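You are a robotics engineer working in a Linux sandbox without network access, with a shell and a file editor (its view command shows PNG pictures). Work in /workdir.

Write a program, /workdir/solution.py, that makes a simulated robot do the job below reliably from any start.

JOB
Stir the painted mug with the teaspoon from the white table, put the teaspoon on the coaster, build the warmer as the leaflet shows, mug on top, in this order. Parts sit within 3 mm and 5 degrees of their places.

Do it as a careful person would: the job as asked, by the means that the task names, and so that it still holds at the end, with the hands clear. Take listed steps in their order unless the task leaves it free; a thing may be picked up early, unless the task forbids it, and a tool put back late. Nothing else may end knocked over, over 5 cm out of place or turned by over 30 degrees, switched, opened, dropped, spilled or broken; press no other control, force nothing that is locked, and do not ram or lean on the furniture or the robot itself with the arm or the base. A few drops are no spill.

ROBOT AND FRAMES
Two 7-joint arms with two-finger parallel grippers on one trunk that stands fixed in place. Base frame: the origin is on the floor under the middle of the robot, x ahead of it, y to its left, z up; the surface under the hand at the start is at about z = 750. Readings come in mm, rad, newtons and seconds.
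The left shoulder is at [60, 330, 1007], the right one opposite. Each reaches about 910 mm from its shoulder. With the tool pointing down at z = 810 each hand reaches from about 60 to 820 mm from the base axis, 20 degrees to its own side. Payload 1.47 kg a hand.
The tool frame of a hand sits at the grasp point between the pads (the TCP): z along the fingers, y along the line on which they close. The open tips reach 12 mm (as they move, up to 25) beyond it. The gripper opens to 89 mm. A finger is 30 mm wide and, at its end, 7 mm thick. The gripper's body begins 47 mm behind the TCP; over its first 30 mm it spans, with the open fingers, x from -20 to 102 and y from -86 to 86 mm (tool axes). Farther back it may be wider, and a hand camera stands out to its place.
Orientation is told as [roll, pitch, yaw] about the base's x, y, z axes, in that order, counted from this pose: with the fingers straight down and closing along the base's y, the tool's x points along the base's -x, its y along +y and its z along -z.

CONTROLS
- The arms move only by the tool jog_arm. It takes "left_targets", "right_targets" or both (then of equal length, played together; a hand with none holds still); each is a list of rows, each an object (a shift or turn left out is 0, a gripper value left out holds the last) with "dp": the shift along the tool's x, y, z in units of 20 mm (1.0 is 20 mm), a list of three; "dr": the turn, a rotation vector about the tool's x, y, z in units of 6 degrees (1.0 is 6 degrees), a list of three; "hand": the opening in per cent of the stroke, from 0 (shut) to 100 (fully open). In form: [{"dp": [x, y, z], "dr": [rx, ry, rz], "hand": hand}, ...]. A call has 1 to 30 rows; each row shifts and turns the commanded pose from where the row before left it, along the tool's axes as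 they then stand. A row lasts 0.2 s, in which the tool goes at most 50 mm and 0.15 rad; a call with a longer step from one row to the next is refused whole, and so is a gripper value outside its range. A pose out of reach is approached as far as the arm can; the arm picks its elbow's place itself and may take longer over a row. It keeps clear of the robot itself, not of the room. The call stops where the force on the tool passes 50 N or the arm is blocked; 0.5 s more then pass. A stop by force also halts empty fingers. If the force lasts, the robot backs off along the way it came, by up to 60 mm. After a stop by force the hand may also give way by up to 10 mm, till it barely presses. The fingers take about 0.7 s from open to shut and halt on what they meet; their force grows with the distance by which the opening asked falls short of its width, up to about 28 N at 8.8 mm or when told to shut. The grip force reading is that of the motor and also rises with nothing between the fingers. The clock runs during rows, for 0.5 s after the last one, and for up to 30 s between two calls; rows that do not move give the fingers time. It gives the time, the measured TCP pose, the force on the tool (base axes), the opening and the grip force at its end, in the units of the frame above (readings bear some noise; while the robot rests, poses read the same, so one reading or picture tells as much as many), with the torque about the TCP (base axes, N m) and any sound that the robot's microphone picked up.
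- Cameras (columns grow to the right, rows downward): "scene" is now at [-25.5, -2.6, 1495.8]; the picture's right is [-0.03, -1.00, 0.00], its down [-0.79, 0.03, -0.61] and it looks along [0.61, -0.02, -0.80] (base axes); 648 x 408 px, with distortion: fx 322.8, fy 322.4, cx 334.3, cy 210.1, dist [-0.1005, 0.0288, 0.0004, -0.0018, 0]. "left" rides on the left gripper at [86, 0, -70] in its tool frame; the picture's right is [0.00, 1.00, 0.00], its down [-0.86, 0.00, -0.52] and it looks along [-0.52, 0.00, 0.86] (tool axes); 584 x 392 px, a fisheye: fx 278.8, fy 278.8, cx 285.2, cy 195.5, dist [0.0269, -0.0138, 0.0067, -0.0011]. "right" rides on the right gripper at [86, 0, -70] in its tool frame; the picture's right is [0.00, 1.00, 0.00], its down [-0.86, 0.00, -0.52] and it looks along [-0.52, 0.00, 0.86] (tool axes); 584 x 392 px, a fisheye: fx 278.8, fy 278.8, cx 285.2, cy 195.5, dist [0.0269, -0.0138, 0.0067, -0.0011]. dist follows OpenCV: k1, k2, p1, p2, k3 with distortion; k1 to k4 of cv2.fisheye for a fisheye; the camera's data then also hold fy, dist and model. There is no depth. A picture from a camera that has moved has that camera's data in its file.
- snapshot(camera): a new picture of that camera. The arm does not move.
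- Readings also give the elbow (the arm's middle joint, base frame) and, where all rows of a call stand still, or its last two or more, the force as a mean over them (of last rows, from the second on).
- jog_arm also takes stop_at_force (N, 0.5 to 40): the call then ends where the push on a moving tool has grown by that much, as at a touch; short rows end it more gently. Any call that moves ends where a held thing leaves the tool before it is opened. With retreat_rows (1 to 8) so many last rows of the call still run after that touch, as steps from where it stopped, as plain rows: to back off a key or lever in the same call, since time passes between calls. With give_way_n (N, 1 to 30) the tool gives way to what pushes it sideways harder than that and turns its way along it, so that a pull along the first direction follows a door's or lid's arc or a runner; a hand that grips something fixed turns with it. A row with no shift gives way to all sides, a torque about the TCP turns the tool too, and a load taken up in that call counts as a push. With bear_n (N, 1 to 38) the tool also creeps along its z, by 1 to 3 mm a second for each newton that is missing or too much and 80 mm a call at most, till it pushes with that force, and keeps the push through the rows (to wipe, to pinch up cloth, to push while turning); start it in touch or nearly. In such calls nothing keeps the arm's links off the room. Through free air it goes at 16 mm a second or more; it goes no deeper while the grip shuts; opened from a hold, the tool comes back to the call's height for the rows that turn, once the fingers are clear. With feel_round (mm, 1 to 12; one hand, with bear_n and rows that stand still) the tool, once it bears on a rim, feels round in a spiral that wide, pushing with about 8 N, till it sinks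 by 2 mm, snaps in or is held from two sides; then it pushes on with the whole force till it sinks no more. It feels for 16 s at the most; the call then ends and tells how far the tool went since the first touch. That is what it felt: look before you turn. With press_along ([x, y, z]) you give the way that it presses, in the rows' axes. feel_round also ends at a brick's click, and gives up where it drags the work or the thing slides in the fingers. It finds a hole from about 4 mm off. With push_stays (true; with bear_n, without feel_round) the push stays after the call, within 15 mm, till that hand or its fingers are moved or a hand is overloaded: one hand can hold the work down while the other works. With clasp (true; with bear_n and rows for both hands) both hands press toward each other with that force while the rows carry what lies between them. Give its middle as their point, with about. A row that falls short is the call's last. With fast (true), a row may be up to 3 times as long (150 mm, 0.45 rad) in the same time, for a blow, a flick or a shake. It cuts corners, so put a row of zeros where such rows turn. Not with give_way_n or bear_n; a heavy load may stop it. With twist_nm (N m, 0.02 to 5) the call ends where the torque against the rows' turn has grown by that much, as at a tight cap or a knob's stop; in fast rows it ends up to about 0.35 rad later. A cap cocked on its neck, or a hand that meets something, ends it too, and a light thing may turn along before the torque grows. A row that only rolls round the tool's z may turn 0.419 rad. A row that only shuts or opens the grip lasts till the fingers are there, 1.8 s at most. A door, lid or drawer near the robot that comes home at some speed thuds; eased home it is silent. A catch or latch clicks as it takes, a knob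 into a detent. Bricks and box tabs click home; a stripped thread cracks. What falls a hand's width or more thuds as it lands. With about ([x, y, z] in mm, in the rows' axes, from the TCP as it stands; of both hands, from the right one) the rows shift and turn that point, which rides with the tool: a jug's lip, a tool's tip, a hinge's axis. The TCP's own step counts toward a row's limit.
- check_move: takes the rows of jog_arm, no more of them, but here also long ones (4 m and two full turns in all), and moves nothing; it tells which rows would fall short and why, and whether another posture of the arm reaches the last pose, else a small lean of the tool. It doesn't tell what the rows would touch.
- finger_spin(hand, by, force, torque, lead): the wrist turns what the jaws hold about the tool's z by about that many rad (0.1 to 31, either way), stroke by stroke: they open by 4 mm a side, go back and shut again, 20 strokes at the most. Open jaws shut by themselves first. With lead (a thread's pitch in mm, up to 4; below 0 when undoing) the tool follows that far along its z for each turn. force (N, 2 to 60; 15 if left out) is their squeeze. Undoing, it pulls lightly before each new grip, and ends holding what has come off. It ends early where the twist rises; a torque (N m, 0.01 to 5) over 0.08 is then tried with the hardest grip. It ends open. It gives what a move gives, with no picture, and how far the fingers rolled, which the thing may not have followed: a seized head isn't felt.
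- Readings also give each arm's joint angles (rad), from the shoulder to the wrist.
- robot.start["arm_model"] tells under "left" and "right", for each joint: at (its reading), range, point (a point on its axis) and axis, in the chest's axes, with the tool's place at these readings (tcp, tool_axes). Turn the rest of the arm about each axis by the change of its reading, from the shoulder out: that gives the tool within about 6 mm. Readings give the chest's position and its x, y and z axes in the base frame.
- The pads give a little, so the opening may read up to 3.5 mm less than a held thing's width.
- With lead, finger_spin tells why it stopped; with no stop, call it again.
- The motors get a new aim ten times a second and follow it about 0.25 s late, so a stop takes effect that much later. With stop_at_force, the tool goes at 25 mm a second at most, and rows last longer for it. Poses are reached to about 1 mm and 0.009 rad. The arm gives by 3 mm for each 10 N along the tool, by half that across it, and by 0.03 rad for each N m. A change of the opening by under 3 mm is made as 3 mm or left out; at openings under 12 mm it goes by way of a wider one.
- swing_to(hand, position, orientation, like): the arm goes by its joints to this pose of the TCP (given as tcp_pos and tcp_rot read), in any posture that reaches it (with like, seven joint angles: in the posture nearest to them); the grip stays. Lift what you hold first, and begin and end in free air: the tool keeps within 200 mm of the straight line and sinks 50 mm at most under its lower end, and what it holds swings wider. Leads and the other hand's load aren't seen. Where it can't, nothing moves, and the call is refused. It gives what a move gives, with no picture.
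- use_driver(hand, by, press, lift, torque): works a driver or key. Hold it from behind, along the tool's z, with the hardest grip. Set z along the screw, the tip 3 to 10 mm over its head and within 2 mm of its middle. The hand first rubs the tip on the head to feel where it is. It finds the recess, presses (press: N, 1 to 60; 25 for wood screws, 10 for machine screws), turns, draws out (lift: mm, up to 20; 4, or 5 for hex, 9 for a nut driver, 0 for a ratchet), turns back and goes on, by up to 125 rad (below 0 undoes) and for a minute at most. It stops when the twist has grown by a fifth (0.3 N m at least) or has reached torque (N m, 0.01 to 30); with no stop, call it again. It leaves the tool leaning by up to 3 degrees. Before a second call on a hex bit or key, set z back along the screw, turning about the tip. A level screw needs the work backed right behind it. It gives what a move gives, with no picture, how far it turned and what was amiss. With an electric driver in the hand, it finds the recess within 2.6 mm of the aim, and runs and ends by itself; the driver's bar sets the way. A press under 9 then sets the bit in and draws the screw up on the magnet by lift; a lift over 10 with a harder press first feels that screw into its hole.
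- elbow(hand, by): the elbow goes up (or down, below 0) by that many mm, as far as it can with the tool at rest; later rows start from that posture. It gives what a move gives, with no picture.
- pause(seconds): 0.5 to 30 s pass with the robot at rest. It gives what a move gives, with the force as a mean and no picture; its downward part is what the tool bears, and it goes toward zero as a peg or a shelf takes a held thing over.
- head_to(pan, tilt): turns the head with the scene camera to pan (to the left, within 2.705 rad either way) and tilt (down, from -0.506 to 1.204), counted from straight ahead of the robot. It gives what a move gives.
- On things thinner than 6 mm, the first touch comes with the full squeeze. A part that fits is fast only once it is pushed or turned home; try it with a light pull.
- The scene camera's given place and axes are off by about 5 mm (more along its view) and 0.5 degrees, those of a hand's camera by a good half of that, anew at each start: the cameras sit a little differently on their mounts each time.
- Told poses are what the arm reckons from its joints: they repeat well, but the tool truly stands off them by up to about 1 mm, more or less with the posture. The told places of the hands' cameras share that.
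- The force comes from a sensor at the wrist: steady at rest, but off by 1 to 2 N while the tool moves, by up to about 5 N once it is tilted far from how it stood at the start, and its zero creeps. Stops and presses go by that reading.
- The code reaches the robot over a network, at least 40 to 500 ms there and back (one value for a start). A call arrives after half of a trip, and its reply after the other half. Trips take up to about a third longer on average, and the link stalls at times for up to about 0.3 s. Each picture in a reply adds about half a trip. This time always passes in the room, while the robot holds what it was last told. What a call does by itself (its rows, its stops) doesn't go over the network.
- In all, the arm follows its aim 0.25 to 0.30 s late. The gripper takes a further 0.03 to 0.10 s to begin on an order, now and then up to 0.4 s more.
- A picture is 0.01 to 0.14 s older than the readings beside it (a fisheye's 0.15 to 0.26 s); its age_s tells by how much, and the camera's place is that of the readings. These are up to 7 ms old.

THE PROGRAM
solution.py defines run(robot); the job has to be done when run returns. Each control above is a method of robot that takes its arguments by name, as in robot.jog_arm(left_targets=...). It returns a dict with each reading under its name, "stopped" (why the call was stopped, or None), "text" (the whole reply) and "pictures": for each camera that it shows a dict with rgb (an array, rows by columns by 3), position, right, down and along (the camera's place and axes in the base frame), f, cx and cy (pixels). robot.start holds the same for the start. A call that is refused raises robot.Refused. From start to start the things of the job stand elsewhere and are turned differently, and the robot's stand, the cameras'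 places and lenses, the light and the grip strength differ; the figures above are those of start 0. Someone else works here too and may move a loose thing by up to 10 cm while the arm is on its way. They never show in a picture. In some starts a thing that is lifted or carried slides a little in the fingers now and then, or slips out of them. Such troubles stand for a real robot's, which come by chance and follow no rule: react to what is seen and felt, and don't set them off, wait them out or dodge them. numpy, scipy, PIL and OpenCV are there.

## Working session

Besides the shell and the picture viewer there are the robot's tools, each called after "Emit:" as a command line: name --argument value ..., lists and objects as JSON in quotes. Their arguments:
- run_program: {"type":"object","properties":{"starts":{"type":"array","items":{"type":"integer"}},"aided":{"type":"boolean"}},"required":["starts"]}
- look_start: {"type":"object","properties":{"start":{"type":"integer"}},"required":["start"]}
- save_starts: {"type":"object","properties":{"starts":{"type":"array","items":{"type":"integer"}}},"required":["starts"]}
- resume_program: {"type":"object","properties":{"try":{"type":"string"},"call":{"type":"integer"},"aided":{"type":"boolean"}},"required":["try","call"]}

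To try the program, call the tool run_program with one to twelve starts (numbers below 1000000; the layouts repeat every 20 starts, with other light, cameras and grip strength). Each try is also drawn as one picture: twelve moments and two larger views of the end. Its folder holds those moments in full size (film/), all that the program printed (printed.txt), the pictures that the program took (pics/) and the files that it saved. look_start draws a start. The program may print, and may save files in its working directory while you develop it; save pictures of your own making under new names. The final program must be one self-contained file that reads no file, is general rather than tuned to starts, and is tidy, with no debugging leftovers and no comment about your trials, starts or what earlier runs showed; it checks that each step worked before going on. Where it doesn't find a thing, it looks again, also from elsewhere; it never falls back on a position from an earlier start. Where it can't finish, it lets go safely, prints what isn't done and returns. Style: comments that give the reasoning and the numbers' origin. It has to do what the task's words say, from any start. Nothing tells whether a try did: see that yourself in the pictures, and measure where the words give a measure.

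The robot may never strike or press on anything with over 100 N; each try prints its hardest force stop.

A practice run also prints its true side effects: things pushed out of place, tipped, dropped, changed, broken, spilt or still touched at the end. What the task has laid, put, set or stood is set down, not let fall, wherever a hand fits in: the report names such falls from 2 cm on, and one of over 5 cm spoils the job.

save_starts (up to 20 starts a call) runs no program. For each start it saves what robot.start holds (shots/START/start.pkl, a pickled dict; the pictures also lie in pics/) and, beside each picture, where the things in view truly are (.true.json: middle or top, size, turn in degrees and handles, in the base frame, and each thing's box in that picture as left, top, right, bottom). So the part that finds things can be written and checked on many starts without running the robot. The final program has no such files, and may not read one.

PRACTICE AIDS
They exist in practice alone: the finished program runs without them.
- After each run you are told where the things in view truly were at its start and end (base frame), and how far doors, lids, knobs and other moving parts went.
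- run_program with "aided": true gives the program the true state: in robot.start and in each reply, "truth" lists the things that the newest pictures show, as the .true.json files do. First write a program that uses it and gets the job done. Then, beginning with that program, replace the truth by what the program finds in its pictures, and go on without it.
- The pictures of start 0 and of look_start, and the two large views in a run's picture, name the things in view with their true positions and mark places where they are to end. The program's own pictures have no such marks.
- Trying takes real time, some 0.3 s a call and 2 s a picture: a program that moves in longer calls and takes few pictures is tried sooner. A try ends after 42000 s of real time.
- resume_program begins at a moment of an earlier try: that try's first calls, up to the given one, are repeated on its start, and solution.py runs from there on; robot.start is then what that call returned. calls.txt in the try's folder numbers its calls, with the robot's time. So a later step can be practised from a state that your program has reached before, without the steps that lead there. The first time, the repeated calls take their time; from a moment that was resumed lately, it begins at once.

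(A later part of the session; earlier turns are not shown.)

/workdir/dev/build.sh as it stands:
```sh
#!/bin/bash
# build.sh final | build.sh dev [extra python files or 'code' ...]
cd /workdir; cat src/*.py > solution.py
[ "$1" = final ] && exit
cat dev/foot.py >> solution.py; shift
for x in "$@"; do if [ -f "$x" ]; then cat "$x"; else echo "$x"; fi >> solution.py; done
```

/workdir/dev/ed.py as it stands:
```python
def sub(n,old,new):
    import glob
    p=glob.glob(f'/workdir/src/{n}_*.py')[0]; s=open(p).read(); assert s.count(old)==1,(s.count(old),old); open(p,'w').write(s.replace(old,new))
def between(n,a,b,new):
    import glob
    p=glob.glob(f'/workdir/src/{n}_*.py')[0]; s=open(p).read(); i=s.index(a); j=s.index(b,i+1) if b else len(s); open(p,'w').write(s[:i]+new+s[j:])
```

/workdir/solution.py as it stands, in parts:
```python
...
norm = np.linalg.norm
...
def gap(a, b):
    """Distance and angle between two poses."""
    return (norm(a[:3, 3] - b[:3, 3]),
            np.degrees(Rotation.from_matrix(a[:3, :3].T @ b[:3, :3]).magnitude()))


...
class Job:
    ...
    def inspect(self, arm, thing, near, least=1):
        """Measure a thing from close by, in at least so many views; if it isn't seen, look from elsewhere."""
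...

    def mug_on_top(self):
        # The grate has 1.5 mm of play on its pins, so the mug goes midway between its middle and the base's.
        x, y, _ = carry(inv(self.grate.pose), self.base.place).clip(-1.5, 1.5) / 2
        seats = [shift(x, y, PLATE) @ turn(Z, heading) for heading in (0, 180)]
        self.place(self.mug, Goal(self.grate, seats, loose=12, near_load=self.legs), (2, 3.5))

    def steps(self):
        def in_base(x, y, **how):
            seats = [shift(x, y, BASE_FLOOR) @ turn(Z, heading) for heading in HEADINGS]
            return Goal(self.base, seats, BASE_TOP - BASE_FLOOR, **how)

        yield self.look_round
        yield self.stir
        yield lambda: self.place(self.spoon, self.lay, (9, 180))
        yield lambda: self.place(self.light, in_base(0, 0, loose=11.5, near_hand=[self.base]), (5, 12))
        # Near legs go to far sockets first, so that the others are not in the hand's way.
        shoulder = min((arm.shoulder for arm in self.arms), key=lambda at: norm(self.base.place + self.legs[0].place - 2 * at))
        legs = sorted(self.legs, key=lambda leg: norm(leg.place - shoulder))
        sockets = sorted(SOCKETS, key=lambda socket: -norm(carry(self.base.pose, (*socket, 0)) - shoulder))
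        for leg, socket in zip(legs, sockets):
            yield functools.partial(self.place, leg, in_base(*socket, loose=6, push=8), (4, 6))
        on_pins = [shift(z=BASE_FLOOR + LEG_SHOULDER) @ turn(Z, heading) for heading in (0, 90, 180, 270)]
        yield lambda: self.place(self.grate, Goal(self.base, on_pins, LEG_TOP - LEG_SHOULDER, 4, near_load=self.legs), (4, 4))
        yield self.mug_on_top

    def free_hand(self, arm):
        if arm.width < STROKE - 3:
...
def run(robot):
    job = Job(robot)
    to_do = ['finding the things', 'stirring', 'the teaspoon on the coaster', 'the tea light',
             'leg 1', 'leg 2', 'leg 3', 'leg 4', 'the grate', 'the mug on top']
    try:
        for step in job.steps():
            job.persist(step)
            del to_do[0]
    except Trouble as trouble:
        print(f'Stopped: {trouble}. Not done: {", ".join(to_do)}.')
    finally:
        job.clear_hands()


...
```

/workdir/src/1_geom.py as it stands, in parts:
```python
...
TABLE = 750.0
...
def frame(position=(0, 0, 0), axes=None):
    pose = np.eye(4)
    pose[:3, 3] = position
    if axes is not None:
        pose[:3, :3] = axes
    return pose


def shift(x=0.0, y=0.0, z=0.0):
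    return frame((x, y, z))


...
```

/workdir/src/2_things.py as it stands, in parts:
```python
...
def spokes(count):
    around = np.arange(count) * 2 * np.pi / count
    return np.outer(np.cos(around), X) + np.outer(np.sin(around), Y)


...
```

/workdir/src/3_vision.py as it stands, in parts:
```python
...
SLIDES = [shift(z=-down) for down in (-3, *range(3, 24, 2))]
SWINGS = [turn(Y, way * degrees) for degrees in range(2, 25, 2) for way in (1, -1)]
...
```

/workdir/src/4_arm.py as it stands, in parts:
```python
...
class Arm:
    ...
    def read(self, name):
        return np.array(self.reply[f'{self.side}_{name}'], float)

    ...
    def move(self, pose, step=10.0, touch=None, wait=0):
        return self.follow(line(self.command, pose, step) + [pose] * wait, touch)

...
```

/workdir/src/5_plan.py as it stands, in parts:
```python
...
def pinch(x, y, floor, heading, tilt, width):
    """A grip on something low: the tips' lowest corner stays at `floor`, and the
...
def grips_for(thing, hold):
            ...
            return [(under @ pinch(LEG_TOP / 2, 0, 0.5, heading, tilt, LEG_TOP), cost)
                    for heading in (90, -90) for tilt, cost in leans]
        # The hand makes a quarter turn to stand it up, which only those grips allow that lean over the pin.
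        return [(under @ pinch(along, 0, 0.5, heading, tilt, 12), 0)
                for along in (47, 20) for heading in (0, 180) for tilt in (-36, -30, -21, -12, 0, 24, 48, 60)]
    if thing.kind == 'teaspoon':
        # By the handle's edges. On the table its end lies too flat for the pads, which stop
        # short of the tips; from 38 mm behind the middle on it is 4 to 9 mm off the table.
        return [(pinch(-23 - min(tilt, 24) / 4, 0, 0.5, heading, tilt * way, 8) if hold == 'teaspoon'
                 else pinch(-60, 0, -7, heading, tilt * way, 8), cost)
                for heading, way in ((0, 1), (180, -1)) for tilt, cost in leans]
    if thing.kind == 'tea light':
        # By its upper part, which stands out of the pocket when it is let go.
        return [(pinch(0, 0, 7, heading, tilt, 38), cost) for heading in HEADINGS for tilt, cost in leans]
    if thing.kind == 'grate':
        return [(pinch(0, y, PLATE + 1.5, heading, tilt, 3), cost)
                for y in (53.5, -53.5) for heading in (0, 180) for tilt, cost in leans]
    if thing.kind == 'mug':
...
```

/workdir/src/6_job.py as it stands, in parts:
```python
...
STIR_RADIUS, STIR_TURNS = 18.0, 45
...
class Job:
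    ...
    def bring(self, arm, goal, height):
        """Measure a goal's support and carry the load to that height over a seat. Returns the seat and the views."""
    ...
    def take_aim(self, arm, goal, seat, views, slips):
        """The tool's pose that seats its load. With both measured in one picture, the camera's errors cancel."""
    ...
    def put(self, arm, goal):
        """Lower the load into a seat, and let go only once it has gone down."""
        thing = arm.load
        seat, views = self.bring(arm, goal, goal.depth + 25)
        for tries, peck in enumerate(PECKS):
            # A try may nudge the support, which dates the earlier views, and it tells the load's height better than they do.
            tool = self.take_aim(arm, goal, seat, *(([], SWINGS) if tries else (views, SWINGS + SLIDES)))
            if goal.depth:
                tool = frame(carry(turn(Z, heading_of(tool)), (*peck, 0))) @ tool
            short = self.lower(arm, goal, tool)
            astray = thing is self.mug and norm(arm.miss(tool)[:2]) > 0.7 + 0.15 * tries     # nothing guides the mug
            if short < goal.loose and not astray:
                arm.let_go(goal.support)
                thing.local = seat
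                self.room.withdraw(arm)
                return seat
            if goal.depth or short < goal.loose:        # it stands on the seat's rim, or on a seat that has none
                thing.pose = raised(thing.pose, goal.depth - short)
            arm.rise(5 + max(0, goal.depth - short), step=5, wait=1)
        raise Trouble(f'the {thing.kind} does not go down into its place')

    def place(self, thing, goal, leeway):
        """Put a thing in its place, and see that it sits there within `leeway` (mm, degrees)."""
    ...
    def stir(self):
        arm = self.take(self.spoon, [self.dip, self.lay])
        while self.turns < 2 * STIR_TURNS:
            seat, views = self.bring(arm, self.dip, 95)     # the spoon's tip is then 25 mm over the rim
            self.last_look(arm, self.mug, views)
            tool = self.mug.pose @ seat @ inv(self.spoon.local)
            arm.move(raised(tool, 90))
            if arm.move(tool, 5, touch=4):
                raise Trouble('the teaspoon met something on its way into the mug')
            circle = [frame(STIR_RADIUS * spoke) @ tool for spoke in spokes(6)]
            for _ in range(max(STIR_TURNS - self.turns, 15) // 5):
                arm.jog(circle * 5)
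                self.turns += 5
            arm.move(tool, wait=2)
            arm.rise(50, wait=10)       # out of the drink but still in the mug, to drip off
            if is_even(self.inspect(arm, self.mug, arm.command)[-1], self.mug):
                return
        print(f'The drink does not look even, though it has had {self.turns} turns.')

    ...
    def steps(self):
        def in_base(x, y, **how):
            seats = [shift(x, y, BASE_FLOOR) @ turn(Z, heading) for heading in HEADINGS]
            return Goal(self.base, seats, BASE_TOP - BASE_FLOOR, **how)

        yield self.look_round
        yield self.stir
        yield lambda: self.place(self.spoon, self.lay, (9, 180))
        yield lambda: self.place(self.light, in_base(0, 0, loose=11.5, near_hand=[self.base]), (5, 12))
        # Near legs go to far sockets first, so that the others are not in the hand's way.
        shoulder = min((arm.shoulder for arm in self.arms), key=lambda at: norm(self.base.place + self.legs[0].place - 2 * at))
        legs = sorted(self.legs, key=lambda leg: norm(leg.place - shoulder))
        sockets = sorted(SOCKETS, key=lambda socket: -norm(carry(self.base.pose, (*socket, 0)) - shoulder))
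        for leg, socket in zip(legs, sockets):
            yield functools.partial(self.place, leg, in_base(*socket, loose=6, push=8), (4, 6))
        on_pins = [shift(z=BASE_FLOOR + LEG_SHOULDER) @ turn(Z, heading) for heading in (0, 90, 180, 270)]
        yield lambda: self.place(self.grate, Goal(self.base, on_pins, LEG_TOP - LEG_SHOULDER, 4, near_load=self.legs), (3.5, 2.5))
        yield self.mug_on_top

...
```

```bash
cd /workdir && cat > /tmp/ed10.py <<'EOF'
exec(open('/workdir/dev/ed.py').read())
sub(6,"""            # A try may nudge the support, which dates the earlier views, and it tells the load's height better than they do.
            tool = self.take_aim(arm, goal, seat, *(([], SWINGS) if tries else (views, SWINGS + SLIDES)))
""","""            tool = self.take_aim(arm, goal, seat, views, slips)
            views, slips = [], SWINGS       # a try may nudge the support, and it tells a slide by touch
""")
sub(6,"""        seat, views = self.bring(arm, goal, goal.depth + 25)
""","""        seat, views = self.bring(arm, goal, goal.depth + 25)
        slips = SWINGS + SLIDES * (arm.hold == thing.kind)
""")
sub(6,"""            circle = [frame(STIR_RADIUS * spoke) @ tool for spoke in spokes(6)]
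""","""            circle, opening = [frame(STIR_RADIUS * spoke) @ tool for spoke in spokes(6)], min(arm.width, 8)
""")
sub(6,"""            arm.move(tool, wait=2)
""","""            # The handle, 8 mm wide, narrows by 0.07 mm for each mm. So it may creep back, and the opening tells how far.
            self.spoon.local = self.spoon.local @ shift(np.clip((arm.width - opening) / 0.07, -12, 0))
            arm.move(tool, wait=2)
""")
sub(5,"""        return [(pinch(-23 - min(tilt, 24) / 4, 0, 0.5, heading, tilt * way, 8) if hold == 'teaspoon'
""","""        # On the coaster that part lies on the edge, and only the neck is left.
        along = -23 if thing.place[2] < TABLE + 4 else -7
        return [(pinch(along - min(tilt, 24) / 4, 0, 0.5, heading, tilt * way, 8) if hold == 'teaspoon'
""")
sub(6,"self.place(self.spoon, self.lay, (9, 180))","self.place(self.spoon, self.lay, (11, 180))")
EOF
python3 /tmp/ed10.py
for s in 145 149; do echo == $s; dev/M 022 $s | grep -B7 -A5 'leg seems' | grep -E 'LOC|MISS|PRINT|PLAN' | cut -c1-130; done; echo == 146; dev/M 022 146 | grep -B7 -A8 'mug seems' | grep -E 'LOC|MISS|PRINT|PLAN' | cut -c1-130; echo == 143;  dev/M 022 143 | grep -B4 'spoon seems' | grep -E 'LOC|MISS|PRINT|PLAN' | cut -c1-130; for s in 141 144; do echo == $s; dev/M 022 $s | grep -B3 -A14 'grate slipped' | grep -E 'LOC|MISS|PRINT|PLAN|left the' | cut -c1-130; done
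```

```text
== 145
PLAN leg base right 90 12
LOC board 0.93 share 0.41 [679.9 104.2 749.8] moved 1.0 0.1 err [-0.1 -0.8 -0.2] tilt 0/0 dyaw -0.2
LOC leg 0.92 share 1.00 [592. 110.4 757.8] moved 0.1 0.0 err [-0. -0.6 -0.2] tilt 0/0
MISS leg 0.39 share 0.70 [592. 110.4 757.8] moved 0.0 0.0 err [-0. -0.6 -0.2] tilt 0/0
PRINT the leg seems to have been moved; trying again
PLAN leg base right 90 12
== 149
PLAN leg base right 90 12
LOC board 0.91 share 0.47 [580.8 105.8 750.] moved 1.3 0.3 err [0.8 0.8 0.] tilt 0/0 dyaw -0.1
LOC leg 0.85 share 1.00 [532.3 111.9 758.] moved 0.5 0.0 err [0.3 0.9 -0.] tilt 0/0
MISS leg 0.42 share 0.70 [532.3 111.9 758.] moved 0.0 0.0 err [0.3 0.9 -0.] tilt 0/0
PRINT the leg seems to have been moved; trying again
PLAN leg base right 90 12
== 146
LOC mug 0.86 share 1.00 [608.2 -33.6 749.7] moved 1.1 0.3 err [0.9 -1.4 0.2] tilt 0/0 dyaw 0.1
MISS mug 0.00 share 0.26 [608.2 -33.6 749.7] moved 0.0 0.0 err [0.9 -1.4 0.2] tilt 0/0 dyaw 0.1
PRINT the mug seems to have been moved; trying again
LOC mug 0.85 share 1.00 [608.2 -33.8 749.8] moved 0.2 0.0 err [0.8 -1.5 0.3] tilt 0/0 dyaw 0.0
LOC mug 0.65 share 0.26 [608.6 -33.6 749.8] moved 0.5 0.1 err [1.3 -1.3 0.3] tilt 0/0 dyaw -0.0
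== 143
LOC teaspoon 0.82 share 1.00 [610.6 -209.8 750.8] moved 0.8 0.6 err [-1.7 0.2 0.8] tilt 2/0 dyaw -0.4
MISS teaspoon 0.00 share 1.00 [610.6 -209.8 750.8] moved 0.0 0.0 ERR [-25.7 72.2 0.8] tilt 2/5 dyaw -2.4
PRINT the teaspoon seems to have been moved; trying again
== 141
 368 r 21 [610.5 156.3 869.6] h -16 t 29 w 0.0 @6 the held thing left the tool
PRINT the grate slipped out of the fingers; trying again
LOC grate 0.83 share 1.00 [625.5 222.5 764.9] moved 15.6 18.8 err [-0.4 0.3 -0.4] tilt 14/14 dyaw -0.1
PLAN grate base left 179 1
== 144
 250 r 11 [613.9 -62.1 877.] h -37 t 24 w 0.0 @7 the held thing left the tool
PRINT the grate slipped out of the fingers; trying again
LOC grate 0.88 share 0.79 [650.6 32. 760.6] moved 51.8 159.9 err [-0.4 0.8 0.5] tilt 8/8 dyaw 0.0
PLAN grate base right -17 9
LOC grate 0.88 share 1.00 [650.3 32.4 760.2] moved 0.6 0.3 err [-0.6 1.1 0.1] tilt 8/8 dyaw 0.1
LOC grate 0.89 share 0.93 [650.7 32.2 760.2] moved 0.4 0.7 err [-0.3 1. 0.2] tilt 8/8 dyaw 0.2
```

```bash
cd /workdir && cat > /tmp/ed11.py <<'EOF'
exec(open('/workdir/dev/ed.py').read())
sub(5,"TABLE + 4 else -7","TABLE + 4 else -3")
sub(6,"""        yield lambda: self.place(self.spoon, self.lay, (11, 180))
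""","""        yield self.lay_spoon
""")
sub(6,"""    def mug_on_top(self):
""","""    def lay_spoon(self):
        self.place(self.spoon, self.lay, (11, 180))     # farther back, its handle would reach the table

    def mug_on_top(self):
""")
sub(6,"""    def steps(self):
""",'''    def look_back(self):
        """The teaspoon has lain loose all the while, so someone may have moved it."""
        if self.spoon.parent is self.coaster:
            arm = min(self.arms, key=lambda arm: norm(arm.shoulder - self.spoon.place))
            self.inspect(arm, self.spoon, arm.rest)
        if isinstance(self.spoon.parent, Arm) or gap(self.spoon.pose, self.coaster.pose)[0] > 25:
            self.lay_spoon()

    def steps(self):
''')
sub(6,"""        yield self.mug_on_top
""","""        yield self.mug_on_top
        yield self.look_back
""")
sub(6,"'the grate', 'the mug on top']","'the grate', 'the mug on top', 'the last check']")
EOF
python3 /tmp/ed11.py; (python3 dev/dry.py 0 5 9 | sed 's/ mug8.*mug/ .../' | cut -c1-200 & python3 dev/dry.py 13 16 18 | sed 's/ mug[0-9].*mug/ .../' | cut -c1-200; wait); dev/build.sh final; python3 -m pyflakes solution.py 2>&1 | head; awk 'length>125' solution.py | wc -l; wc solution.py; sed -n '/^    def take_aim/,/^    # -- the steps/p' solution.py
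```

```text
13 sim 438 cpu 17 ...10 tea10
16 sim 488 cpu 17 ...10 tea9
18 sim 465 cpu 18 ...10 tea9
0 sim 475 cpu 18 mug2 bas10 coa10 boa0 lig0 tea10 tea10 tea10 mug10 mug10 mug2 mug10 mug10 E10 coa10 coa6 tea10 lig10 lig10 bas10 bas7 lig10 leg7 leg6 mug7 bas8 bas4 mug7 leg7 mug10 leg7 leg7 ...10 te
5 sim 441 cpu 17 mug10 bas10 coa10 boa4 lig10 tea6 tea10 tea10 mug10 mug10 mug3 mug10 mug10 E10 coa10 coa6 tea10 lig10 lig10 bas10 bas7 mug9 mug7 lig10 ...10 tea10
9 sim 466 cpu 17 mug10 bas10 coa4 boa5 lig10 tea5 tea10 tea10 mug10 mug10 mug1 mug10 mug10 E10 coa10 coa7 tea10 ...10 tea10
python3.13: No module named pyflakes
6
 1676 10858 84340 solution.py
    def take_aim(self, arm, goal, seat, views, slips):
        """The tool's pose that seats its load. With both measured in one picture, the camera's errors cancel."""
        view = self.last_look(arm, goal.support, views)
        check_grip(view, slips)
        score, seen = fit_load(view, (1, 0.4, 1, 0.3, 1, 1) if arm.load is self.mug else (1.2, 0.4, 0.3, 1, 2, 0))
        if score < 0.55 or arm.load is self.spoon:
            seen = arm.load.pose
        return goal.support.pose @ seat @ inv(seen) @ arm.pose

    def lower(self, arm, goal, tool):
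        """Go down to a pose, or as far as the load lets the hand. Returns by how much it is short."""
        end = raised(tool, -3)
        if goal.support in goal.near_hand:      # the tips stay off it
            end = at_least(end, finger_points(arm.width), goal.support.top + 1.5)
        if not arm.approach(raised(tool, goal.depth + 3), goal.push):
            arm.move(end, 1.5, touch=goal.push)
        if goal.loose <= arm.miss(tool)[2] < goal.depth - 3:        # it has entered, but rubs
            arm.move(end, 1.5, touch=2 * goal.push)
        return arm.miss(tool)[2]

    def put(self, arm, goal):
        """Lower the load into a seat, and let go only once it has gone down."""
        thing = arm.load
        seat, views = self.bring(arm, goal, goal.depth + 25)
        slips = SWINGS + SLIDES * (arm.hold == thing.kind)
        for tries, peck in enumerate(PECKS):
            tool = self.take_aim(arm, goal, seat, views, slips)
            views, slips = [], SWINGS       # a try may nudge the support, and it tells a slide by touch
            if goal.depth:
                tool = frame(carry(turn(Z, heading_of(tool)), (*peck, 0))) @ tool
            short = self.lower(arm, goal, tool)
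            astray = thing is self.mug and norm(arm.miss(tool)[:2]) > 0.7 + 0.15 * tries     # nothing guides the mug
            if short < goal.loose and not astray:
                arm.let_go(goal.support)
                thing.local = seat
                self.room.withdraw(arm)
                return seat
            if goal.depth or short < goal.loose:        # it stands on the seat's rim, or on a seat that has none
                thing.pose = raised(thing.pose, goal.depth - short)
            arm.rise(5 + max(0, goal.depth - short), step=5, wait=1)
        raise Trouble(f'the {thing.kind} does not go down into its place')

    def place(self, thing, goal, leeway):
        """Put a thing in its place, and see that it sits there within `leeway` (mm, degrees)."""
        arm = self.take(thing, [goal])
        seat = self.put(arm, goal)
        # A second view tells how deep a part has gone in; a mere shift shows best from above alone.
        self.inspect(arm, thing, arm.command, 2 if goal.depth else 1)
        if np.greater(gap(goal.support.pose @ seat, thing.pose), leeway).any():
            raise Trouble(f'the {thing.kind} does not sit right')
        thing.settle(seat)

    # -- the steps
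```

```bash
cd /workdir && cat dev/build.sh && wc -l solution.py src/* && awk 'length>125 {print FILENAME": "FNR": "$0}' src/*
```

```text
#!/bin/bash
# build.sh final | build.sh dev [extra python files or 'code' ...]
cd /workdir; cat src/*.py > solution.py
[ "$1" = final ] && exit
cat dev/foot.py >> solution.py; shift
for x in "$@"; do if [ -f "$x" ]; then cat "$x"; else echo "$x"; fi >> solution.py; done
  1676 solution.py
   123 src/1_geom.py
   342 src/2_things.py
   360 src/3_vision.py
   231 src/4_arm.py
   242 src/5_plan.py
   378 src/6_job.py
  3352 total
src/3_vision.py: 214:     return sorted(map(tuple, np.argwhere((match == ndimage.maximum_filter(match, 21)) & (match > least))), key=lambda cell: -match[cell])
src/5_plan.py: 73:     spots = [shift(x, y) @ turn(Z, heading) for x in (430, 490, 550) for y in range(-210, 211, 70) for heading in HEADINGS[::2]]
src/5_plan.py: 135:                           + [self.cost(arm, pose @ grips, HOLDS[hold].wide, [thing]) for pose in poses] for arm in self.arms])
src/6_job.py: 51:             guesses += [(0.5, self.mug.pose @ turn(Z, heading) @ shift(36, 0, MUG_RIM) @ turn(Y, 90 + lean) @ shift(along, 0, -2))
src/6_job.py: 322:         shoulder = min((arm.shoulder for arm in self.arms), key=lambda at: norm(self.base.place + self.legs[0].place - 2 * at))
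src/6_job.py: 328:         yield lambda: self.place(self.grate, Goal(self.base, on_pins, LEG_TOP - LEG_SHOULDER, 4, near_load=self.legs), (3.5, 2.5))
```

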